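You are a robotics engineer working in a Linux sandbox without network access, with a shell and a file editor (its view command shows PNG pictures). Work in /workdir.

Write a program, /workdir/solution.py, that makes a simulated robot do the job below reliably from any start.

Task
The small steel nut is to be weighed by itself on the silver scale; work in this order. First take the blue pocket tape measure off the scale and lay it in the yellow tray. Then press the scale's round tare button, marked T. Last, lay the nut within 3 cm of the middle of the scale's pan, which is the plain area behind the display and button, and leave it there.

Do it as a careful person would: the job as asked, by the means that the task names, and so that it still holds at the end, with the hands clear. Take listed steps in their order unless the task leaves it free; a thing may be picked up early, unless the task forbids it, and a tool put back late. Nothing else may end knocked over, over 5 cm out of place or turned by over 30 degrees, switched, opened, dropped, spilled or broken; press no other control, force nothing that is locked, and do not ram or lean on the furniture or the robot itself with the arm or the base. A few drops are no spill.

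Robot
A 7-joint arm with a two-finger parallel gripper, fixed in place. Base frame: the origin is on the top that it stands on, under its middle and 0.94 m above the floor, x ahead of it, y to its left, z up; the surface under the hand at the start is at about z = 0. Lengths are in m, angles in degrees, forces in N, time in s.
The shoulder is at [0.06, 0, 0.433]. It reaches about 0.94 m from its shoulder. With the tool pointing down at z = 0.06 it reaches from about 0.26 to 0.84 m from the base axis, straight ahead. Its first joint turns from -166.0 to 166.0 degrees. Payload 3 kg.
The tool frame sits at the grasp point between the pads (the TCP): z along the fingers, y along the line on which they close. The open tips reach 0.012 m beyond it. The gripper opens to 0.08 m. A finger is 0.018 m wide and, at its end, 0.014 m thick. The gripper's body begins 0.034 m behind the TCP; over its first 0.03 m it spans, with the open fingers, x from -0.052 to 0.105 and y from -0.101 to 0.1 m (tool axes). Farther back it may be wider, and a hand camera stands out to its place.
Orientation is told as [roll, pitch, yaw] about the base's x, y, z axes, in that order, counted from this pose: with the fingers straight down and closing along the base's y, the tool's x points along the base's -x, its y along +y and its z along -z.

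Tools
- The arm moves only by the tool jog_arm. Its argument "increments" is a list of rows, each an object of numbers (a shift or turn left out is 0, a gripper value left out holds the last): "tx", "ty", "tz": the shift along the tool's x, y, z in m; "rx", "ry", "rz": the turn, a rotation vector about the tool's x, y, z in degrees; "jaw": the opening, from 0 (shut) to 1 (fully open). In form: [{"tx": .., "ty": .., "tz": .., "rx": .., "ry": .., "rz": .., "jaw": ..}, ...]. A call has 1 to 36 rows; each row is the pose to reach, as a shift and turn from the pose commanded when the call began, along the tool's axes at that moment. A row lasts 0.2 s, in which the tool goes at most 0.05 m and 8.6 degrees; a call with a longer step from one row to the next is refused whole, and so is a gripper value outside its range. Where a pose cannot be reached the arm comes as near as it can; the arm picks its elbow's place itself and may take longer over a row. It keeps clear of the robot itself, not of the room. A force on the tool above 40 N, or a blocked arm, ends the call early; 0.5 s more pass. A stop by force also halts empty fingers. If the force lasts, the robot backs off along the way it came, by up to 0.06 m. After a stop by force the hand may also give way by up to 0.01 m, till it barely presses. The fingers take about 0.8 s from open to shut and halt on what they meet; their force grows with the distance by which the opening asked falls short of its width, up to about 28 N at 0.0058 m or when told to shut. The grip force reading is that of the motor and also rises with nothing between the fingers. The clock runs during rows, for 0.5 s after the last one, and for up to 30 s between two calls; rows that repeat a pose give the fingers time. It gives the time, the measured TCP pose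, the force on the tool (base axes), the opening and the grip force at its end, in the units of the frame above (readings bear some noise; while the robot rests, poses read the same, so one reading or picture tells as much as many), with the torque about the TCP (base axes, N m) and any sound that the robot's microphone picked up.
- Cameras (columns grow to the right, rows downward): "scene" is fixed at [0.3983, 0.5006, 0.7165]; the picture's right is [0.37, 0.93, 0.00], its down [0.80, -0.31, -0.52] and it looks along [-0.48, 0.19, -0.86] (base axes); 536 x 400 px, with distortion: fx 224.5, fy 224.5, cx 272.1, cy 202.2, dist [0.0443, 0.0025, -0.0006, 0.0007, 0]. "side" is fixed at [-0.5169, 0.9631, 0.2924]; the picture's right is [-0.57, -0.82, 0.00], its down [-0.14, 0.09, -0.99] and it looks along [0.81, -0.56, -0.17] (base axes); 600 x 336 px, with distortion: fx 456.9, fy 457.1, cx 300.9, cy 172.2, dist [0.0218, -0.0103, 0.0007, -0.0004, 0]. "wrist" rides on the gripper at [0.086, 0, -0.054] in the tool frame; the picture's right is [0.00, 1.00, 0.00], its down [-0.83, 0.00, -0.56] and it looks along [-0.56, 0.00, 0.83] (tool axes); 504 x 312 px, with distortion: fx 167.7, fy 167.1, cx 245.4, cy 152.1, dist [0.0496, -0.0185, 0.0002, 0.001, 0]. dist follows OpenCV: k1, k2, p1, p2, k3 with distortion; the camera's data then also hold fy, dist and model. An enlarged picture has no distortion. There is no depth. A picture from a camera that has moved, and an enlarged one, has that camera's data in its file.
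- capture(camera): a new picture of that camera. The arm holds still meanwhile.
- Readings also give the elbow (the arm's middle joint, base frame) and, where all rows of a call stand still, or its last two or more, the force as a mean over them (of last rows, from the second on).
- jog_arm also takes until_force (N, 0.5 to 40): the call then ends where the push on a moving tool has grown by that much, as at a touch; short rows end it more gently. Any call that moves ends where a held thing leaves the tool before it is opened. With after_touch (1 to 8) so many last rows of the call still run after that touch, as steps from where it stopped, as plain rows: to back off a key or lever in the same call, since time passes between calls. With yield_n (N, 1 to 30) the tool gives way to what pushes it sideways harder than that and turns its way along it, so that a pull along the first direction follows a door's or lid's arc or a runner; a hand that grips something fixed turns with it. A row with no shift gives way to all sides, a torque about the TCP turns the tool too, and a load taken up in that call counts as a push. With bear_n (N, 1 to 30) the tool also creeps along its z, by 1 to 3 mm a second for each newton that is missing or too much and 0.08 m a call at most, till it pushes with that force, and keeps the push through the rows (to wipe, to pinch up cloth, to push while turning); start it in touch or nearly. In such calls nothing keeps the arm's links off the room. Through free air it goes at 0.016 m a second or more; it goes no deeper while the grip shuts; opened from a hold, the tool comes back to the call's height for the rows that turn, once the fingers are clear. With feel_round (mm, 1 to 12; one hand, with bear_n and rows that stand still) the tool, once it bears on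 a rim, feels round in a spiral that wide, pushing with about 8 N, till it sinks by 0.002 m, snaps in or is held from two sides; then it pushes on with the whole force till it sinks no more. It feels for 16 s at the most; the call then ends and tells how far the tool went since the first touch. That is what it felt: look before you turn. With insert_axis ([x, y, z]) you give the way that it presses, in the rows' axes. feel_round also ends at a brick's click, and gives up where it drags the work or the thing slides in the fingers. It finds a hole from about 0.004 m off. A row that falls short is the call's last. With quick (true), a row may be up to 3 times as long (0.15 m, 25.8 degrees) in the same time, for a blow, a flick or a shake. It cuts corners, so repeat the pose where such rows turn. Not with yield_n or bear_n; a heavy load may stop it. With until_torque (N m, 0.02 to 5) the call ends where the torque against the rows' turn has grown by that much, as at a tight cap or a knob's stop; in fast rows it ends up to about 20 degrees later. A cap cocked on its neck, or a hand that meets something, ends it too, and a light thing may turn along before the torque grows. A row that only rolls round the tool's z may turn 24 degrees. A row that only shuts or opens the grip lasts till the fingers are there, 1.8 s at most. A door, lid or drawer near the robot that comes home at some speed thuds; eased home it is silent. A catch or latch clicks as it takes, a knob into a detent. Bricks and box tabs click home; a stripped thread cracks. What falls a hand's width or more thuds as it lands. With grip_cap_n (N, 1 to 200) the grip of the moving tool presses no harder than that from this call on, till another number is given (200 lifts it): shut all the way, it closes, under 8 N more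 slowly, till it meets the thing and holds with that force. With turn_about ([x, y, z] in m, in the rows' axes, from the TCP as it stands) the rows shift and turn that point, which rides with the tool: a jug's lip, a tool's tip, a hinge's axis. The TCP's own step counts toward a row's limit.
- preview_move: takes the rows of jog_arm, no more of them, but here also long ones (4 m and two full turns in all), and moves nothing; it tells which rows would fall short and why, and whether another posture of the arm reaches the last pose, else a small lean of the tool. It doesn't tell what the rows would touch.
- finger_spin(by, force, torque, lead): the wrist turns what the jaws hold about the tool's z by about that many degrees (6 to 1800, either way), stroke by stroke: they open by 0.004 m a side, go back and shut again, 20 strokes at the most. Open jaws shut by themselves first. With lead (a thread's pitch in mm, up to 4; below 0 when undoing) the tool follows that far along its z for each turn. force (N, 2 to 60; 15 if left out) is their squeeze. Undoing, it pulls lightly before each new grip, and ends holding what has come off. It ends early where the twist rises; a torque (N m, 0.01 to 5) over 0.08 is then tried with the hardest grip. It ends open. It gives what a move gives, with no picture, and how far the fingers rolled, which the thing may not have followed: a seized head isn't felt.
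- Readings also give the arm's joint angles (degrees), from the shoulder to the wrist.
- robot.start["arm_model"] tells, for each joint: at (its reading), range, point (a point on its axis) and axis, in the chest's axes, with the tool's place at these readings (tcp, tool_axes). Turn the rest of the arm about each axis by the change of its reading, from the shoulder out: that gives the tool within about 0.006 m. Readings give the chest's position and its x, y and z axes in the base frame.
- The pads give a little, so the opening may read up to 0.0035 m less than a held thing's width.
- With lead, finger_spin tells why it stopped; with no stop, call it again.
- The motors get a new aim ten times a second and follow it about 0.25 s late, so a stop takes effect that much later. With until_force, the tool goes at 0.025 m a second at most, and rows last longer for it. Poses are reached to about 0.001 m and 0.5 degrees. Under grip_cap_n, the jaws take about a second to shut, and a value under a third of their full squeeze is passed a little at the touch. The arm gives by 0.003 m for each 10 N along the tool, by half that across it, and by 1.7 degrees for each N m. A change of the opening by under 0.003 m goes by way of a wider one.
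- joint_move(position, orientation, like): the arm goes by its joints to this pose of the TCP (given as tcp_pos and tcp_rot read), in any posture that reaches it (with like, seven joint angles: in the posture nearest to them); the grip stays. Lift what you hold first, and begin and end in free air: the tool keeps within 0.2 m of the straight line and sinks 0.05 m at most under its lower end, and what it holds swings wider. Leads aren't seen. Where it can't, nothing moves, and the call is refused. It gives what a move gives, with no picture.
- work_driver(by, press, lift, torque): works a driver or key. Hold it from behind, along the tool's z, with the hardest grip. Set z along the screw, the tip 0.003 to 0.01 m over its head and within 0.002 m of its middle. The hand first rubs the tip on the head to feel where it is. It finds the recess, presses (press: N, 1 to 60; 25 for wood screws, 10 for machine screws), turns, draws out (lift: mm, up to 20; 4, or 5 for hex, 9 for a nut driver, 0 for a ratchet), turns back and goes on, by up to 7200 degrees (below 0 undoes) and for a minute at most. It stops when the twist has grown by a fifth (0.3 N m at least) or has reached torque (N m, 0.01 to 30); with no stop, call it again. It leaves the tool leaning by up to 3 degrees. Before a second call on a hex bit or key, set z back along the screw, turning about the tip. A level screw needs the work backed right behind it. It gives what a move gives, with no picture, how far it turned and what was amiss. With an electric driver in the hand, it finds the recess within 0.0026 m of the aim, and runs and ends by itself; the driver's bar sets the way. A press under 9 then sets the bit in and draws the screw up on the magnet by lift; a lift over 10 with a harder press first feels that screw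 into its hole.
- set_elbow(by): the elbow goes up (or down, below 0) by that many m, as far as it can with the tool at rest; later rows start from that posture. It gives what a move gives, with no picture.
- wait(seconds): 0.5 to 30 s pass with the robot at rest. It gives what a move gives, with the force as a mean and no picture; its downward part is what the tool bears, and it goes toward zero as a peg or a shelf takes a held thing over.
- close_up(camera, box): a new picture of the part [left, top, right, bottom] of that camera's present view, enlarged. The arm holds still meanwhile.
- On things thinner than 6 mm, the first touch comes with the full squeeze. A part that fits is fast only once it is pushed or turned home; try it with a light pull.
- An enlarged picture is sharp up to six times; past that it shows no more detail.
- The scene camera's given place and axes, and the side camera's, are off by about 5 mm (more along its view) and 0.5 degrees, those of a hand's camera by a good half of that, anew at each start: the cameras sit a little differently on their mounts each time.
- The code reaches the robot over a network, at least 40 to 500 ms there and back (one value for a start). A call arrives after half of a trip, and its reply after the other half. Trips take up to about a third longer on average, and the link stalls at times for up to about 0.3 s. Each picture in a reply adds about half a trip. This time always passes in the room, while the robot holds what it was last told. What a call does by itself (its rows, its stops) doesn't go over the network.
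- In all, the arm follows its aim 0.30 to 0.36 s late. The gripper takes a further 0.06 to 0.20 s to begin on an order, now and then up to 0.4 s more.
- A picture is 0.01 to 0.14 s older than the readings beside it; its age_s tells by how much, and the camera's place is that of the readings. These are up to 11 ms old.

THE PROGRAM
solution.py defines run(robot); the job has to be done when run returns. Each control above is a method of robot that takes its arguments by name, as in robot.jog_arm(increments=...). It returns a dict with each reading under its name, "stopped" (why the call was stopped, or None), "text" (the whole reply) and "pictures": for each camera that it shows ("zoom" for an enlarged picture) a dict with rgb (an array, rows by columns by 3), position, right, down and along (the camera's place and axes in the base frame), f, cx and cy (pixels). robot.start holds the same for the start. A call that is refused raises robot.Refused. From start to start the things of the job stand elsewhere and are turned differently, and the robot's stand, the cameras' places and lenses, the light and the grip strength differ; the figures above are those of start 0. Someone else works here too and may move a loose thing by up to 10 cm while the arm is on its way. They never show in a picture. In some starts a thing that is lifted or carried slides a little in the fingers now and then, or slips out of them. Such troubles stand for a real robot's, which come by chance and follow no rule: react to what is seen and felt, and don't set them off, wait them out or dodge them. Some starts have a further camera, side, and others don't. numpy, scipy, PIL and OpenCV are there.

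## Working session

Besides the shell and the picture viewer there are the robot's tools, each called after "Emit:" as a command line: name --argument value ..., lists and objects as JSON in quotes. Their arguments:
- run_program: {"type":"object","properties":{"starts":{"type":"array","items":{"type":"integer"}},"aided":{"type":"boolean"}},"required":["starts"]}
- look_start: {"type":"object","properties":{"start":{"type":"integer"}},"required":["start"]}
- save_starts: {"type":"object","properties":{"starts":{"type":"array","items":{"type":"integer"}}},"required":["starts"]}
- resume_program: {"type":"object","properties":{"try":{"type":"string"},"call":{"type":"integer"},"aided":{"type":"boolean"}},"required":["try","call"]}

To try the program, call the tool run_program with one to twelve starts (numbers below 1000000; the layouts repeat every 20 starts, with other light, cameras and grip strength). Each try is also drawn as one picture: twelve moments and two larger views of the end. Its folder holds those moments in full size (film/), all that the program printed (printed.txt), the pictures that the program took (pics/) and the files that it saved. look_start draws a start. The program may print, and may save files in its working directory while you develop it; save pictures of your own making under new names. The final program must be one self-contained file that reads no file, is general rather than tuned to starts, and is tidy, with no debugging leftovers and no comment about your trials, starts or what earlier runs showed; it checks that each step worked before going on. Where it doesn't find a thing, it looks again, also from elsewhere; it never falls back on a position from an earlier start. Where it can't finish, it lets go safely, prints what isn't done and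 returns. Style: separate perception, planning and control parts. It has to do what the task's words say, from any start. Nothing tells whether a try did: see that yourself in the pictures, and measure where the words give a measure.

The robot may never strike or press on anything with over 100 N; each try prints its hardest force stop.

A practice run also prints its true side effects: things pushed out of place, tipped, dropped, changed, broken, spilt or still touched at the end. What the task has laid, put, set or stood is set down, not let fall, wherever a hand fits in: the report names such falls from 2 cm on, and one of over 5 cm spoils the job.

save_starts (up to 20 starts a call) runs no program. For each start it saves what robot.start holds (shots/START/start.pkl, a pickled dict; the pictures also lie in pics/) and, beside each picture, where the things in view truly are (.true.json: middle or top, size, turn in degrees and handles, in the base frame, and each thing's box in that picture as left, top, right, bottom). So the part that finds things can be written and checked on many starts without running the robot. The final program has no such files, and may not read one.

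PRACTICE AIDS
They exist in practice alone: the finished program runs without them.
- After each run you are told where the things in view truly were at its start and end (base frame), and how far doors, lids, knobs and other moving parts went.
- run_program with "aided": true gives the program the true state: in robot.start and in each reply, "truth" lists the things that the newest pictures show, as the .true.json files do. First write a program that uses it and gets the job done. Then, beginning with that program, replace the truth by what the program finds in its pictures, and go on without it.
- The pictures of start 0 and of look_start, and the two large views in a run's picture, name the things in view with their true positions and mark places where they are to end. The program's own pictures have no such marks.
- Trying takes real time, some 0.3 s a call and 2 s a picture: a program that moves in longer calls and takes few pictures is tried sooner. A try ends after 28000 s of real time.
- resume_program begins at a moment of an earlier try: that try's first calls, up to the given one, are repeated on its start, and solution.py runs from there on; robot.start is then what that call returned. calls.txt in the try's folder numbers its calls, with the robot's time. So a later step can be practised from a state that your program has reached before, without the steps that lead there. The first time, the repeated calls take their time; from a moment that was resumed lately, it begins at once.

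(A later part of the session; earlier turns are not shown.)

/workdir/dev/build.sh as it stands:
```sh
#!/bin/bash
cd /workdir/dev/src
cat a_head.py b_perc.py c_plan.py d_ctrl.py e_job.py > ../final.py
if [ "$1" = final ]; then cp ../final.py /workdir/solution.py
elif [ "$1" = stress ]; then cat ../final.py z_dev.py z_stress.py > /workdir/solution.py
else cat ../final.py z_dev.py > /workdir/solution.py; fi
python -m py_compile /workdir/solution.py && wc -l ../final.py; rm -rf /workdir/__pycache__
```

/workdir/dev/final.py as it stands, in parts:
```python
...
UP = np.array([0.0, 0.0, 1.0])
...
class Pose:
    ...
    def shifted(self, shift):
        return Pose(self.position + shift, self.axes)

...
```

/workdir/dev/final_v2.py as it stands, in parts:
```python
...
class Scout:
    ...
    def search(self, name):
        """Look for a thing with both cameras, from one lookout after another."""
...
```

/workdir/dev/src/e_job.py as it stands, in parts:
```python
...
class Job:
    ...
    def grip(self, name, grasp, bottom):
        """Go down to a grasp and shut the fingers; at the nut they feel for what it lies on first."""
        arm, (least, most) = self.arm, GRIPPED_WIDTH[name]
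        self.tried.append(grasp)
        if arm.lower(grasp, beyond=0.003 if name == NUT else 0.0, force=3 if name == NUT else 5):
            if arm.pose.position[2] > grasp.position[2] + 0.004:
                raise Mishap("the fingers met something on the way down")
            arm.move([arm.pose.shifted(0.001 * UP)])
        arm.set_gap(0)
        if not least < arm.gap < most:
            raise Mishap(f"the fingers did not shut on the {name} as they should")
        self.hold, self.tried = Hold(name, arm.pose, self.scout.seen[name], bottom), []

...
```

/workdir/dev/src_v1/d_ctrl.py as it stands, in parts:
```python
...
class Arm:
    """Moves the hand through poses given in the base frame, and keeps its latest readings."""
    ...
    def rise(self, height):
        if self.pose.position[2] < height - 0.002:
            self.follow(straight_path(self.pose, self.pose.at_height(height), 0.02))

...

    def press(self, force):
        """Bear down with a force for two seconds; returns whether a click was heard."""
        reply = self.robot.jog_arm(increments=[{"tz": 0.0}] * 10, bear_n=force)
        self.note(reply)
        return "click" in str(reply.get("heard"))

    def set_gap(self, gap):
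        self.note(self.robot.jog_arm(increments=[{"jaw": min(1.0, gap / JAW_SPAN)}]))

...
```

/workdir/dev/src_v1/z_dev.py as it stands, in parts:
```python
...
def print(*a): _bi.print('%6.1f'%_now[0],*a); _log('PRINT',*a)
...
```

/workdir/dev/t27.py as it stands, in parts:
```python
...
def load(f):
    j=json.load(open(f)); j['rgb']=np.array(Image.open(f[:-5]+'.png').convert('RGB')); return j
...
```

View /workdir/runs/030_start2013/film.png

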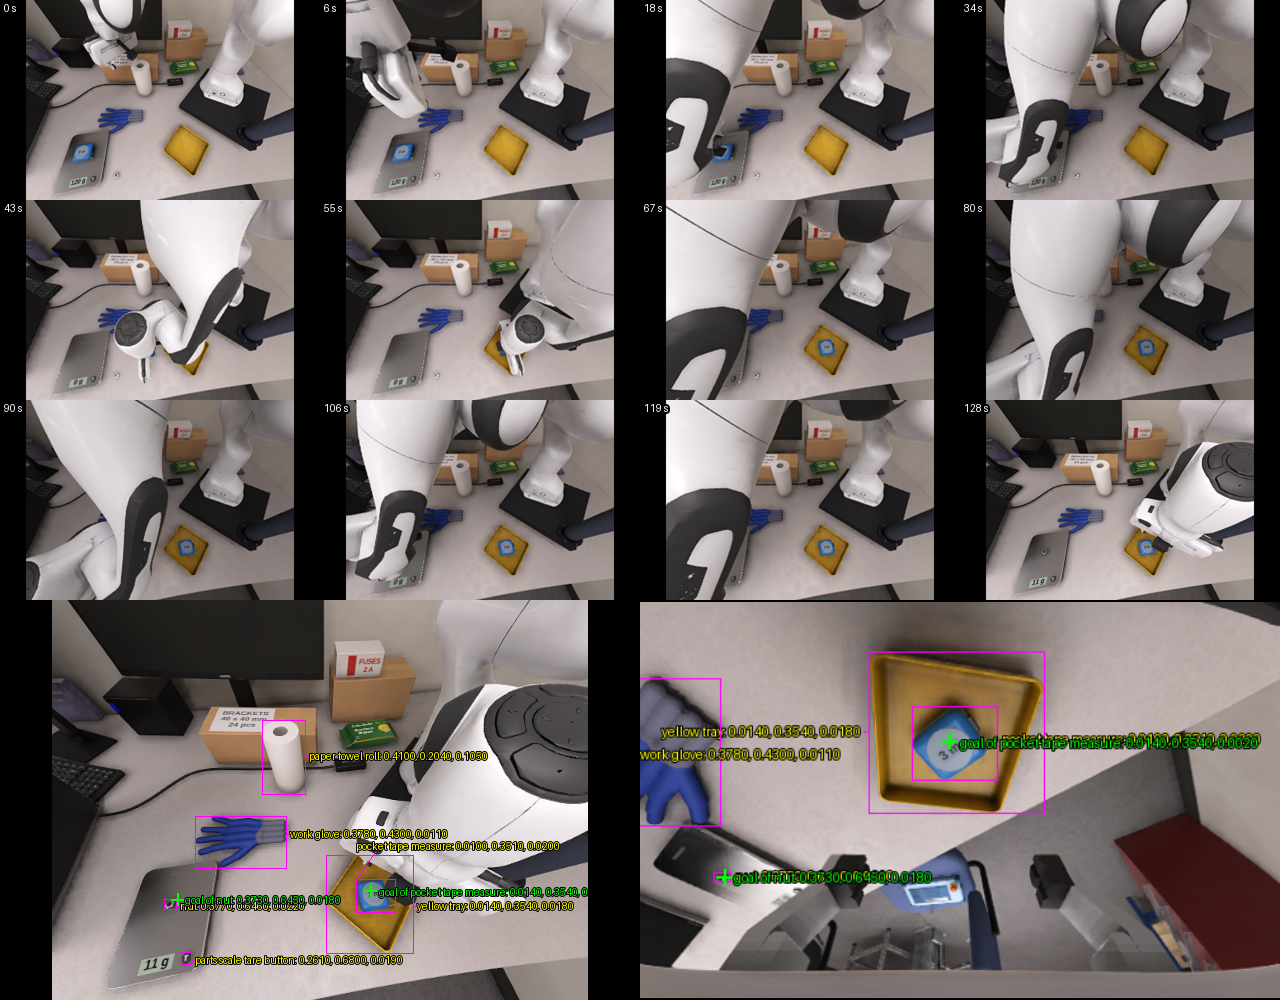

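```bash
cd /workdir && tr '\n' ';' < runs/030_start2013/calls.txt; echo; ls runs/030_start2013 runs/030_start2013/film; python3 - <<'EOF'
import json,glob,os,numpy as np
for f in sorted(glob.glob('runs/030_start2013/pics/*.json')):
    j=json.load(open(f)); print(os.path.basename(f), j['position'], round(np.degrees(np.arctan2(j['along'][1],j['along'][0]))))
EOF
```

```text
1 0.1 s capture;2 0.4 s close_up;3 2.9 s jog_arm;4 4.7 s joint_move;5 5.6 s jog_arm;6 5.7 s capture;7 6.0 s close_up;8 7.4 s jog_arm;9 7.5 s capture;10 8.2 s close_up;11 12.0 s jog_arm;12 12.0 s close_up;13 14.7 s jog_arm;14 14.8 s close_up;15 18.5 s jog_arm;16 18.5 s close_up;17 21.0 s jog_arm;18 21.1 s close_up;19 22.5 s jog_arm;20 23.8 s jog_arm;21 23.9 s close_up;22 24.1 s capture;23 24.3 s preview_move;24 26.4 s jog_arm;25 26.5 s close_up;26 28.7 s jog_arm;27 28.8 s close_up;28 33.8 s jog_arm;29 35.5 s jog_arm;30 35.5 s capture;31 35.9 s preview_move;32 36.0 s capture;33 42.5 s jog_arm;34 42.6 s capture;35 42.8 s preview_move;36 47.1 s jog_arm;37 47.1 s capture;38 47.4 s preview_move;39 49.0 s jog_arm;40 49.1 s capture;41 54.8 s jog_arm;42 56.4 s jog_arm;43 58.7 s jog_arm;44 59.8 s jog_arm;45 62.7 s jog_arm;46 62.7 s close_up;47 63.0 s capture;48 67.0 s jog_arm;49 67.0 s close_up;50 68.4 s jog_arm;51 68.5 s close_up;52 68.7 s preview_move;53 69.9 s jog_arm;54 70.0 s close_up;55 72.6 s jog_arm;56 72.6 s close_up;57 74.5 s jog_arm;58 77.0 s jog_arm;59 79.7 s jog_arm;60 81.7 s jog_arm;61 83.4 s jog_arm;62 84.7 s jog_arm;63 84.7 s close_up;64 85.0 s close_up;65 85.9 s jog_arm;66 88.0 s jog_arm;67 88.0 s close_up;68 88.2 s preview_move;69 90.5 s jog_arm;70 90.5 s close_up;71 92.8 s jog_arm;72 92.8 s close_up;73 94.4 s jog_arm;74 98.5 s jog_arm;75 99.8 s jog_arm;76 100.7 s jog_arm;77 100.8 s preview_move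;78 105.7 s jog_arm;79 105.7 s capture;80 109.3 s jog_arm;81 110.6 s jog_arm;82 112.6 s jog_arm;83 114.1 s jog_arm;84 115.4 s jog_arm;85 115.4 s close_up;86 117.6 s jog_arm;87 117.7 s close_up;88 118.7 s jog_arm;89 122.4 s jog_arm;90 122.4 s close_up;91 122.6 s capture;92 123.6 s jog_arm;93 124.9 s jog_arm;94 125.8 s jog_arm;95 127.6 s jog_arm;
runs/030_start2013:
calls.txt
film
film.png
pics
printed.txt
solution.py

runs/030_start2013/film:
00_0s.png
01_6s.png
02_18s.png
03_34s.png
04_43s.png
05_55s.png
06_67s.png
07_80s.png
08_90s.png
09_106s.png
10_119s.png
11_128s.png
000_scene.json [0.0512, 0.4984, 0.5565] -53
000_side.json [-0.5528, 0.6305, 0.5237] -21
000_wrist.json [0.3612, 0.271, 0.3134] 0
001_scene.json [0.0512, 0.4984, 0.5565] -53
002_zoom.json [0.0512, 0.4984, 0.5565] -53
007_wrist.json [0.2363, 0.3716, 0.4144] 65
008_zoom.json [0.2363, 0.3716, 0.4144] 65
010_wrist.json [0.2411, 0.37, 0.4141] 64
011_zoom.json [0.2411, 0.3701, 0.4141] 64
014_zoom.json [0.3334, 0.5631, 0.1783] 65
016_zoom.json [0.3939, 0.5556, 0.1751] 104
019_zoom.json [0.2951, 0.6047, 0.1754] 24
021_zoom.json [0.3366, 0.5628, 0.1774] 64
025_zoom.json [0.3358, 0.5623, 0.1764] 64
026_wrist.json [0.3358, 0.5623, 0.1764] 64
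029_zoom.json [0.3119, 0.5797, 0.1765] 46
031_zoom.json [0.3125, 0.5779, 0.1265] 46
035_scene.json [0.0512, 0.4984, 0.5565] -53
037_wrist.json [0.3122, 0.5816, 0.0905] 46
040_wrist.json [0.0894, 0.4096, 0.1177] 46
043_wrist.json [-0.0533, 0.3047, 0.1157] 46
047_wrist.json [-0.0475, 0.2897, 0.1175] 46
055_zoom.json [0.0239, 0.263, 0.1743] 97
056_wrist.json [0.0239, 0.263, 0.1744] 97
059_zoom.json [0.2495, 0.6251, 0.1814] 74
061_zoom.json [0.2482, 0.6058, 0.1785] 73
064_zoom.json [0.2494, 0.6075, 0.1791] 72
067_zoom.json [0.2344, 0.5905, 0.1146] 71
076_zoom.json [0.2505, 0.6061, 0.1781] 72
077_zoom.json [0.2505, 0.6061, 0.1782] 72
080_zoom.json [0.1783, 0.5312, 0.1447] 78
084_zoom.json [0.2235, 0.5366, 0.1439] 107
086_zoom.json [0.2226, 0.5349, 0.0926] 107
095_wrist.json [0.3384, 0.5623, 0.1018] 64
102_zoom.json [0.3359, 0.565, 0.1626] 64
104_zoom.json [0.2525, 0.6089, 0.1806] 72
108_zoom.json [0.0251, 0.2583, 0.1744] 98
109_wrist.json [0.0251, 0.2584, 0.1744] 98
```

```bash
cd /workdir && dev/build.sh
```

```text
1347 ../final.py
```

Emit:
run_program --starts '[2013]' --aided true

```text
start 2013: the program ran to its end; ended at 137 s after 104 calls; force stops 0; side effects: none; picture: runs/031_start2013/film.png
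truly, at the start (base frame, m): pocket tape measure middle [0.37, 0.643, 0.034], turned -135.0 degrees; yellow to test tray top [0.014, 0.354, 0.002], turned 0.0 degrees; parts scale tare button middle [0.261, 0.68, 0.019], slid to -0.0 (shut 0.0, open 0.002); nut middle [0.198, 0.622, 0.004], turned -135.0 degrees; parts scale pan top [0.373, 0.645, 0.018], turned -135.0 degrees; paper towel roll middle [0.41, 0.204, 0.105], turned -135.0 degrees; long cardboard box middle [0.576, 0.138, 0.068], turned -143.0 degrees; laptop lead middle [0.593, 0.321, 0.005]; work glove middle [0.378, 0.43, 0.011]; right monitor screen middle [0.74, 0.093, 0.402], turned to 2.9 degrees (shut -4.0, open 14.0); laptop power supply middle [0.29, 0.021, 0.014], turned -135.0 degrees; right monitor middle [0.755, 0.073, 0.172], turned -142.0 degrees
truly, at the end (base frame, m): pocket tape measure middle [0.01, 0.35, 0.02], turned -135.0 degrees; yellow to test tray top [0.014, 0.354, 0.002], turned -1.0 degrees; parts scale tare button middle [0.261, 0.68, 0.019], slid to -0.0 (shut 0.0, open 0.002); nut middle [0.376, 0.646, 0.022], turned -176.0 degrees; parts scale pan top [0.373, 0.645, 0.018], turned -135.0 degrees; yellow tray middle [0.014, 0.354, 0.018], turned -1.0 degrees; work glove middle [0.378, 0.43, 0.011]; paper towel roll middle [0.41, 0.204, 0.105], turned -135.0 degrees
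truly, parts that move: parts scale tare button slides from 0 (shut) to 2 (open) mm: -0 at the start, -0 to 2 on the way, -0 at the end; right monitor screen turns from -4 (shut) to 14 (open) degrees: 2.9 at the start, 2.9 to 2.9 on the way, 2.9 at the end; laptop lid turns from 0 (shut) to 125 (open) degrees: 96 at the start, 96 to 96 on the way, 96 at the end
 131.6 Done: the tape measure is in the tray, the scale is tared, and the nut lies on its pan.
 137.1 calls 104 pics 39 previews 8 real 217 cpu 7
```

```bash
cd /workdir && grep -n -B3 -A4 "'jaw': 0.0}" runs/031_start2013/log.txt | cut -c1-220 | tail -12; cat > solution.py <<'EOF'
def run(robot):
    print(robot.start["stopped"])
    print(robot.start["text"])
    print(robot.wait(seconds=0.5)["text"])
    robot.capture(camera="wrist")
EOF
```

```text
101-  88.9 68 jog_arm 10 {'bear_n': 4}  [0.2587, 0.6724, 0.0307] [0.3, -0.2, 71.6] F [-0.39, -1.76, 2.84] gap 0.0   ['heard: click']
102-  88.9 time_s: 88.9 | tcp_pos: [0.2587, 0.6724, 0.0307] | tcp_rot: [0.3, -0.2, 71.6] | contact_force: [-1.1, -2.6, 4.0] | mean force: [-0.39, -1.76, 2.84] | torque: [-0.01, 0.02, -0.02] | finger_gap: 0.0 | gripper_fo
103-  90.9 69 jog_arm 7 {}  [0.2583, 0.6728, 0.1242] [0.4, -0.2, 71.6] F [0.0, -0.33, 0.16] gap 0.0   
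--
121- 103.6 82 jog_arm 1 {} {'jaw': 0.42500000000000004} [0.199, 0.6192, 0.0371] [0.0, -0.1, 105.8] F [0.01, 0.04, 0.11] gap 0.0343   
122- 107.3 83 jog_arm 19 {'until_force': 3}  [0.1969, 0.6209, 0.0122] [0.0, -0.1, 105.8] F [-0.4, 0.3, 0.9] gap 0.0343 stopped in row 16: the force on the tool changed by as much as was asked; the commanded pose now lies
123- 108.6 84 jog_arm 3 {}  [0.1969, 0.6209, 0.0136] [0.0, -0.1, 105.8] F [-0.16, 0.13, -0.04] gap 0.0343   
124: 109.7 85 jog_arm 1 {} {'jaw': 0.0} [0.1969, 0.621, 0.0136] [0.0, -0.1, 105.8] F [-0.28, -0.1, -0.03] gap 0.0153   
125- 109.7 86 preview_move every row is in reach
126- 114.6 87 jog_arm 21 {}  [0.3756, 0.6445, 0.0478] [-0.1, 0.0, 64.1] F [0.4, 0.03, -0.44] gap 0.0153   
127- 114.6 88 capture {'camera': 'wrist'}
128- 114.6       measure_scale [0.3726 0.6354 0.018 ] yaw -137.3 tilt 0.0 err [7.1 6.5 0. ] -2.3 truetilt None
```

Emit:
resume_program --try "030_start2013" --call 76 --aided true

```text
start 2013: the program ran to its end; ended at 102 s after 2 calls; force stops 1, the hardest at 40 N; side effects: nut is still touched; picture: runs/032_start2013/film.png
truly, at the start (base frame, m): pocket tape measure middle [0.37, 0.643, 0.034], turned -135.0 degrees; yellow to test tray top [0.014, 0.354, 0.002], turned 0.0 degrees; parts scale tare button middle [0.261, 0.68, 0.019], slid to -0.0 (shut 0.0, open 0.002); nut middle [0.198, 0.622, 0.004], turned -135.0 degrees; parts scale pan top [0.373, 0.645, 0.018], turned -135.0 degrees; paper towel roll middle [0.41, 0.204, 0.105], turned -135.0 degrees; long cardboard box middle [0.576, 0.138, 0.068], turned -143.0 degrees; laptop lead middle [0.593, 0.321, 0.005]; work glove middle [0.378, 0.43, 0.011]; right monitor screen middle [0.74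, 0.093, 0.402], turned to 2.9 degrees (shut -4.0, open 14.0); laptop power supply middle [0.29, 0.021, 0.014], turned -135.0 degrees; right monitor middle [0.755, 0.073, 0.172], turned -142.0 degrees
truly, at the end (base frame, m): pocket tape measure middle [0.01, 0.351, 0.02], turned -135.0 degrees; yellow to test tray top [0.014, 0.354, 0.002], turned -1.0 degrees; parts scale tare button middle [0.261, 0.68, 0.019], slid to -0.0 (shut 0.0, open 0.002); nut middle [0.198, 0.622, 0.004], turned -134.0 degrees; parts scale pan top [0.373, 0.645, 0.018], turned -135.0 degrees; parts scale middle [0.36, 0.658, 0.009], turned -135.0 degrees; work glove middle [0.378, 0.43, 0.011]; yellow tray middle [0.014, 0.354, 0.018], turned -1.0 degrees
truly, parts that move: parts scale tare button slides from 0 (shut) to 2 (open) mm: -0 at the start, -0 to 2 on the way, -0 at the end; right monitor screen turns from -4 (shut) to 14 (open) degrees: 2.9 at the start, 2.9 to 2.9 on the way, 2.9 at the end; laptop lid turns from 0 (shut) to 125 (open) degrees: 96 at the start, 96 to 96 on the way, 96 at the end
stopped in row 1: the force on the tool passed its limit at 40 N (the readings are from after the stop); the commanded pose is now the measured one
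time_s: 100.7
tcp_pos: [0.199, 0.6187, 0.0125]
tcp_rot: [0.0, 0.0, 106.4]
contact_force: [-0.1, 0.3, 0.7]
mean force: [-0.24, -0.52, 2.18]
torque: [-0.02, 0.02, 0.0]
finger_gap: 0.0155
gripper_force: 26.0
joint angles: [70.7, 57.7, 6.2, 97.6, -12.4, 25.3, -21.2]
elbow: [0.1518, 0.294, 0.5342]
joints allow a turn about the tool's z of: [180.0, -210.0]
chest position: [0.0001, -0.0001, 0.4328]
chest axes: [[1.0, 0.0, 0.0], [0.0, 1.0, 0.0], [0.0, 0.0, 1.0]]
stops so far: 1, the hardest at 40 N
stopped in row 1: the force on the tool passed its limit at 40 N (the readings are from after the stop); the commanded pose is now the measured one
time_s: 101.8
tcp_pos: [0.199, 0.6187, 0.0125]
tcp_rot: [0.0, 0.0, 106.4]
contact_force: [0.1, -0.4, 0.7]
mean force: [0.09, 0.09, 0.7]
torque: [0.0, -0.02, 0.04]
finger_gap: 0.0155
gripper_force: 25.9
joint angles: [70.7, 57.7, 6.2, 97.7, -12.4, 25.3, -21.2]
elbow: [0.1518, 0.294, 0.5342]
chest position: [0.0001, -0.0001, 0.4328]
chest axes: [[1.0, 0.0, 0.0], [0.0, 1.0, 0.0], [0.0, 0.0, 1.0]]
stops so far: 1, the hardest at 40 N
```

```bash
cd /workdir && dev/build.sh final && md5sum solution.py dev/final_v2.py && grep -l "passed its limit" runs/*/log.txt | head -20; grep -h -B2 "passed its limit" runs/*/log.txt | cut -c1-200 | head -40; python3 - <<'EOF'
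import re,glob,numpy as np
rows=[]
for f in sorted(glob.glob('runs/*/log.txt')):
    L=[l for l in open(f) if 'jog_arm' in l]
    for i,l in enumerate(L):
        if "{'jaw': 0.0}" in l or "{'jaw': 0}" in l:
            m=re.search(r"\} \[([^]]*)\] \[([^]]*)\] F \[([^]]*)\] gap ([\d.]+)",l)
            if not m: continue
            z=float(m[1].split(',')[2]); gap=float(m[4]); F=[float(x) for x in m[3].split(',')]
            if z<0.02 and 0.006<gap<0.021:
                mp=re.search(r"\[([^]]*)\] \[([^]]*)\] F",L[i-2]); 
                rows.append((z,F[2],float(mp[1].split(',')[2]) if mp else np.nan,f))
z=np.array([r[0] for r in rows]); fz=np.array([r[1] for r in rows]); zt=np.array([r[2] for r in rows])
print(len(z),'grip z pct',np.percentile(z*1000,[0,5,25,50,75,95,100]).round(1),'touch z',np.nanpercentile(zt*1000,[0,5,25,50,75,95]).round(1))
print('Fz pct',np.percentile(fz,[0,5,50,95,100]))
for r in sorted(rows)[:10]: print(r)
EOF
```

```text
1347 ../final.py
02ec947b92ea351f89c31797bd0e2376  solution.py
02ec947b92ea351f89c31797bd0e2376  dev/final_v2.py
runs/014_start12/log.txt
runs/014_start19/log.txt
runs/014_start5/log.txt
GO [0.233 0.587 0.05 ] {} -> time_s: 46.4 | pos: [0.2333, 0.5871, 0.0486] | rot: [-0.2, 0.1, 45.2] | force: [-0.2, 0.1, 0.4] | finger_gap: 0.0155 | gripper_force: 31.5 | joint angles: [79.0, 50.0, -4.
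GO [0.408 0.61  0.05 ] {} -> time_s: 48.3 | pos: [0.4087, 0.6083, 0.05] | rot: [0.2, 0.1, 44.7] | force: [0.0, -1.1, 0.1] | finger_gap: 0.0155 | gripper_force: 32.2 | joint angles: [64.0, 61.2, -4.5, 
GO [0.408 0.61  0.026] {'until_force': 2} -> time_s: 50.0 | pos: [0.408, 0.611, 0.0323] | rot: [0.2, 0.1, 45.3] | force: [0.4, -0.2, -0.3] | finger_gap: 0.0155 | gripper_force: 31.9 | joint angles: [6
--
GO [0.665 0.296 0.042] {} -> time_s: 38.7 | pos: [0.6634, 0.296, 0.0423] | rot: [0.1, 0.0, -0.2] | force: [-0.8, -0.3, 0.0] | finger_gap: 0.0 | gripper_force: 33.2 | joint angles: [31.2, 58.0, -5.4, 9
GO [0.665 0.296 0.036] {} -> time_s: 39.7 | pos: [0.6644, 0.2958, 0.0363] | rot: [0.0, 0.0, -0.2] | force: [0.1, 0.5, -0.1] | finger_gap: 0.0 | gripper_force: 33.2 | joint angles: [31.1, 58.9, -5.4, 8
GO [0.665 0.296 0.026] {'until_force': 9} -> time_s: 41.0 | pos: [0.6661, 0.2966, 0.0314] | rot: [0.1, -0.1, 0.2] | force: [-0.5, -1.8, 2.2] | finger_gap: 0.0067 | gripper_force: 0.2 | joint angles: [
--
PIC overtray
GO [0.107 0.419 0.075] {} -> time_s: 21.2 | pos: [0.1082, 0.4195, 0.0748] | rot: [0.3, 0.0, 44.9] | force: [-0.1, -0.7, -0.4] | finger_gap: 0.0001 | gripper_force: 25.4 | joint angles: [86.4, 31.1, -0
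GO [0.107 0.419 0.012] {'until_force': 4} -> time_s: 24.4 | pos: [0.1067, 0.4182, 0.0165] | rot: [-0.2, 0.2, 44.8] | force: [-0.1, -0.2, 0.4] | finger_gap: 0.0001 | gripper_force: 0.1 | joint angles: 
98 grip z pct [12.5 13.1 13.3 13.4 13.5 13.8 14.6] touch z [12.1 12.2 12.3 12.4 12.5 12.6]
Fz pct [-0.32   -0.2345  0.05    0.296   0.44  ]
(0.0125, 0.13, 0.0126, 'runs/025_start306/log.txt')
(0.0126, 0.1, 0.0122, 'runs/020_start174/log.txt')
(0.013, -0.11, 0.0124, 'runs/018_start124/log.txt')
(0.013, 0.08, 0.0123, 'runs/021_start180/log.txt')
(0.013, 0.44, 0.0125, 'runs/019_start159/log.txt')
(0.0131, -0.26, 0.0124, 'runs/028_start1015/log.txt')
(0.0131, 0.0, 0.0124, 'runs/021_start181/log.txt')
(0.0131, 0.08, 0.0125, 'runs/019_start165/log.txt')
(0.0131, 0.2, 0.0123, 'runs/021_start183/log.txt')
(0.0132, -0.1, 0.0123, 'runs/017_start0/log.txt')
```

```bash
cd /workdir && grep -B2 "{'jaw': 0.0}" runs/025_start306/log.txt runs/020_start174/log.txt | cut -c1-200 | tail -14; cat > solution.py <<'EOF'
def run(robot):
    print(robot.start["text"])
    robot.wait(seconds=0.5)
EOF
```

```text
runs/020_start174/log.txt-  94.3       measure_scale [0.6677 0.1896 0.018 ] yaw 180.0 tilt 0.0 err [2.3 2.4 0. ] -0.0 truetilt None
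runs/020_start174/log.txt:  96.5 74 jog_arm 1 {} {'jaw': 0.0} [0.6112, 0.2913, 0.0626] [-0.3, 0.2, 25.6] F [-0.16, -0.06, -0.1] gap 0.0   
--
runs/020_start174/log.txt- 122.5 93 jog_arm 18 {'until_force': 3}  [0.5295, 0.2969, 0.0124] [0.0, -0.1, 61.4] F [0.9, -0.3, 0.4] gap 0.0342 stopped in row 17: the force on the tool changed by as much 
runs/020_start174/log.txt- 123.9 94 jog_arm 3 {}  [0.5293, 0.2971, 0.0133] [0.0, -0.1, 61.4] F [-0.04, -0.24, -0.12] gap 0.0342   
runs/020_start174/log.txt: 125.2 95 jog_arm 1 {} {'jaw': 0.0} [0.5293, 0.2971, 0.0132] [0.0, -0.1, 61.4] F [-0.09, 0.04, -0.07] gap 0.0156   
--
runs/020_start174/log.txt- 129.5 98 jog_arm 1 {} {'jaw': 0.345} [0.5814, 0.257, 0.0424] [0.2, -0.1, 28.0] F [-0.02, -0.04, 0.06] gap 0.0276   
runs/020_start174/log.txt- 131.4 99 jog_arm 6 {}  [0.5808, 0.2566, 0.1104] [0.2, -0.1, 28.0] F [-0.19, 0.15, 0.12] gap 0.0276   
runs/020_start174/log.txt: 132.8 100 jog_arm 1 {} {'jaw': 0.0} [0.5808, 0.2567, 0.1104] [0.2, -0.1, 28.0] F [-0.13, -0.04, 0.24] gap 0.0   
--
runs/020_start174/log.txt- 151.4 116 jog_arm 19 {'until_force': 3}  [0.5593, 0.2705, 0.0122] [0.0, 0.1, 19.1] F [0.0, -0.5, 0.6] gap 0.034 stopped in row 17: the force on the tool changed by as much a
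runs/020_start174/log.txt- 152.8 117 jog_arm 3 {}  [0.5604, 0.271, 0.0128] [0.0, 0.1, 19.0] F [0.14, -0.09, 0.07] gap 0.034   
runs/020_start174/log.txt: 154.2 118 jog_arm 1 {} {'jaw': 0.0} [0.5603, 0.271, 0.0126] [0.0, 0.1, 19.0] F [-0.17, -0.01, 0.1] gap 0.0155   
```

Emit:
resume_program --try "030_start2013" --call 75 --aided true

```text
start 2013: the program ran to its end; ended at 101 s after 1 calls; force stops 0; side effects: none; picture: runs/033_start2013/film.png
truly, at the start (base frame, m): pocket tape measure middle [0.37, 0.643, 0.034], turned -135.0 degrees; yellow to test tray top [0.014, 0.354, 0.002], turned 0.0 degrees; parts scale tare button middle [0.261, 0.68, 0.019], slid to -0.0 (shut 0.0, open 0.002); nut middle [0.198, 0.622, 0.004], turned -135.0 degrees; parts scale pan top [0.373, 0.645, 0.018], turned -135.0 degrees; paper towel roll middle [0.41, 0.204, 0.105], turned -135.0 degrees; long cardboard box middle [0.576, 0.138, 0.068], turned -143.0 degrees; laptop lead middle [0.593, 0.321, 0.005]; work glove middle [0.378, 0.43, 0.011]; right monitor screen middle [0.74, 0.093, 0.402], turned to 2.9 degrees (shut -4.0, open 14.0); laptop power supply middle [0.29, 0.021, 0.014], turned -135.0 degrees; right monitor middle [0.755, 0.073, 0.172], turned -142.0 degrees
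truly, at the end (base frame, m): pocket tape measure middle [0.01, 0.351, 0.02], turned -135.0 degrees; yellow to test tray top [0.014, 0.354, 0.002], turned -1.0 degrees; parts scale tare button middle [0.261, 0.68, 0.019], slid to -0.0 (shut 0.0, open 0.002); nut middle [0.198, 0.622, 0.004], turned -135.0 degrees; parts scale pan top [0.373, 0.645, 0.018], turned -135.0 degrees; parts scale middle [0.36, 0.658, 0.009], turned -135.0 degrees; work glove middle [0.378, 0.43, 0.011]; yellow tray middle [0.014, 0.354, 0.018], turned -1.0 degrees
truly, parts that move: parts scale tare button slides from 0 (shut) to 2 (open) mm: -0 at the start, -0 to 2 on the way, -0 at the end; right monitor screen turns from -4 (shut) to 14 (open) degrees: 2.9 at the start, 2.9 to 2.9 on the way, 2.9 at the end; laptop lid turns from 0 (shut) to 125 (open) degrees: 96 at the start, 96 to 96 on the way, 96 at the end
time_s: 99.8
tcp_pos: [0.1985, 0.6194, 0.0123]
tcp_rot: [0.0, 0.0, 106.4]
contact_force: [-0.3, 0.2, 0.4]
mean force: [-0.18, -0.04, 0.52]
torque: [-0.02, 0.02, 0.0]
finger_gap: 0.034
gripper_force: 0.0
joint angles: [70.7, 57.8, 6.2, 97.5, -12.4, 25.4, -21.1]
elbow: [0.1518, 0.295, 0.5342]
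joints allow a turn about the tool's z of: [180.0, -210.0]
chest position: [0.0001, -0.0001, 0.4328]
chest axes: [[1.0, 0.0, 0.0], [0.0, 1.0, 0.0], [0.0, 0.0, 1.0]]
```

Emit:
resume_program --try "030_start2013" --call 74 --aided true

```text
start 2013: the program ran to its end; ended at 100 s after 1 calls; force stops 0; side effects: none; picture: runs/034_start2013/film.png
truly, at the start (base frame, m): pocket tape measure middle [0.37, 0.643, 0.034], turned -135.0 degrees; yellow to test tray top [0.014, 0.354, 0.002], turned 0.0 degrees; parts scale tare button middle [0.261, 0.68, 0.019], slid to -0.0 (shut 0.0, open 0.002); nut middle [0.198, 0.622, 0.004], turned -135.0 degrees; parts scale pan top [0.373, 0.645, 0.018], turned -135.0 degrees; paper towel roll middle [0.41, 0.204, 0.105], turned -135.0 degrees; long cardboard box middle [0.576, 0.138, 0.068], turned -143.0 degrees; laptop lead middle [0.593, 0.321, 0.005]; work glove middle [0.378, 0.43, 0.011]; right monitor screen middle [0.74, 0.093, 0.402], turned to 2.9 degrees (shut -4.0, open 14.0); laptop power supply middle [0.29, 0.021, 0.014], turned -135.0 degrees; right monitor middle [0.755, 0.073, 0.172], turned -142.0 degrees
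truly, at the end (base frame, m): pocket tape measure middle [0.01, 0.351, 0.02], turned -135.0 degrees; yellow to test tray top [0.014, 0.354, 0.002], turned -1.0 degrees; parts scale tare button middle [0.261, 0.68, 0.019], slid to -0.0 (shut 0.0, open 0.002); nut middle [0.198, 0.622, 0.004], turned -135.0 degrees; parts scale pan top [0.373, 0.645, 0.018], turned -135.0 degrees; parts scale middle [0.36, 0.658, 0.009], turned -135.0 degrees; work glove middle [0.378, 0.43, 0.011]; yellow tray middle [0.014, 0.354, 0.018], turned -1.0 degrees
truly, parts that move: parts scale tare button slides from 0 (shut) to 2 (open) mm: -0 at the start, -0 to 2 on the way, -0 at the end; right monitor screen turns from -4 (shut) to 14 (open) degrees: 2.9 at the start, 2.9 to 2.9 on the way, 2.9 at the end; laptop lid turns from 0 (shut) to 125 (open) degrees: 96 at the start, 96 to 96 on the way, 96 at the end
time_s: 98.5
tcp_pos: [0.1984, 0.6194, 0.0123]
tcp_rot: [0.0, 0.0, 106.4]
contact_force: [-0.1, 0.4, 0.4]
torque: [-0.01, 0.01, 0.03]
finger_gap: 0.0341
gripper_force: 0.1
joint angles: [70.8, 57.8, 6.2, 97.5, -12.4, 25.4, -21.1]
elbow: [0.1538, 0.2949, 0.532]
joints allow a turn about the tool's z of: [180.0, -210.0]
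chest position: [0.0001, -0.0001, 0.4328]
chest axes: [[1.0, 0.0, 0.0], [0.0, 1.0, 0.0], [0.0, 0.0, 1.0]]
stopped in row 17: the force on the tool changed by as much as was asked; the commanded pose now lies on the row's line, as far along as the tool got
```

```bash
cd /workdir && python3 - <<'EOF'
def sub(path, old, new):
    s=open(path).read(); assert s.count(old)==1,(path,old[:50],s.count(old)); open(path,'w').write(s.replace(old,new))
sub('dev/src/d_ctrl.py','''    def press(self, force):
''','''    def ease_off(self):
        """Rise from a touch by very little, till the reading shows that the hand has come free."""
        touched_at = self.pose.position[2]
        for _ in range(3):
            if self.pose.position[2] < touched_at + 0.0005:
                self.move([self.pose.shifted(0.001 * UP)])

    def press(self, force):
''')
sub('dev/src/e_job.py','''            arm.move([arm.pose.shifted(0.001 * UP)])
''','''            arm.ease_off()
''')
EOF
dev/build.sh final && cat >> solution.py <<'EOF'


def run(robot):
    arm = Arm(robot)
    move = arm.move
    def logged(*a, **k):
        move(*a, **k); print(arm.pose.position)
    arm.move = logged
    arm.ease_off()
    arm.set_gap(0)
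    print(arm.pose.position, arm.gap, arm.stopped)
    arm.rise(0.03)
    print(arm.pose.position, arm.gap, arm.stopped)
EOF
```

```text
1354 ../final.py
```

Emit:
resume_program --try "030_start2013" --call 74 --aided true

```text
start 2013: the program ran to its end; ended at 103 s after 4 calls; force stops 0; side effects: nut is still touched; picture: runs/035_start2013/film.png
truly, at the start (base frame, m): pocket tape measure middle [0.37, 0.643, 0.034], turned -135.0 degrees; yellow to test tray top [0.014, 0.354, 0.002], turned 0.0 degrees; parts scale tare button middle [0.261, 0.68, 0.019], slid to -0.0 (shut 0.0, open 0.002); nut middle [0.198, 0.622, 0.004], turned -135.0 degrees; parts scale pan top [0.373, 0.645, 0.018], turned -135.0 degrees; paper towel roll middle [0.41, 0.204, 0.105], turned -135.0 degrees; long cardboard box middle [0.576, 0.138, 0.068], turned -143.0 degrees; laptop lead middle [0.593, 0.321, 0.005]; work glove middle [0.378, 0.43, 0.011]; right monitor screen middle [0.74, 0.093, 0.402], turned to 2.9 degrees (shut -4.0, open 14.0); laptop power supply middle [0.29, 0.021, 0.014], turned -135.0 degrees; right monitor middle [0.755, 0.073, 0.172], turned -142.0 degrees
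truly, at the end (base frame, m): pocket tape measure middle [0.01, 0.351, 0.02], turned -135.0 degrees; yellow to test tray top [0.014, 0.354, 0.002], turned -1.0 degrees; parts scale tare button middle [0.261, 0.68, 0.019], slid to -0.0 (shut 0.0, open 0.002); nut middle [0.197, 0.624, 0.02], turned -134.0 degrees; parts scale middle [0.36, 0.658, 0.009], turned -135.0 degrees; work glove middle [0.378, 0.43, 0.011]; yellow tray middle [0.014, 0.354, 0.018], turned -1.0 degrees
truly, parts that move: parts scale tare button slides from 0 (shut) to 2 (open) mm: -0 at the start, -0 to -0 on the way, -0 at the end; right monitor screen turns from -4 (shut) to 14 (open) degrees: 2.9 at the start, 2.9 to 2.9 on the way, 2.9 at the end
[0.1985 0.6194 0.0123]
[0.1987 0.6187 0.014 ]
[0.1987 0.6187 0.014 ] 0.0158 None
[0.1982 0.62   0.0297] 0.0158 None
```

```bash
cd /workdir && dev/build.sh final && cp solution.py dev/final_v3.py && md5sum solution.py && diff dev/final_v2.py solution.py; grep -cE '^def run' solution.py; tail -12 solution.py
```

```text
1354 ../final.py
8efeff3b8782a4cc62a93b8de84d74ac  solution.py
886a887,893
>     def ease_off(self):
>         """Rise from a touch by very little, till the reading shows that the hand has come free."""
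>         touched_at = self.pose.position[2]
>         for _ in range(3):
>             if self.pose.position[2] < touched_at + 0.0005:
>                 self.move([self.pose.shifted(0.001 * UP)])
> 
1172c1179
<             arm.move([arm.pose.shifted(0.001 * UP)])
---
>             arm.ease_off()
1


def run(robot):
    job = Job(robot)
    try:
        job.work()
        print("Done: the tape measure is in the tray, the scale is tared, and the nut lies on its pan.")
    except Exception as reason:  # whatever it is, the hand has to end empty and clear
        print(f"Stopped: {reason}. Not done: {'; '.join(name for name, _ in job.steps)}.")
    with suppress(robot.Refused):
        job.let_go()
        job.arm.rise(0.2)
```

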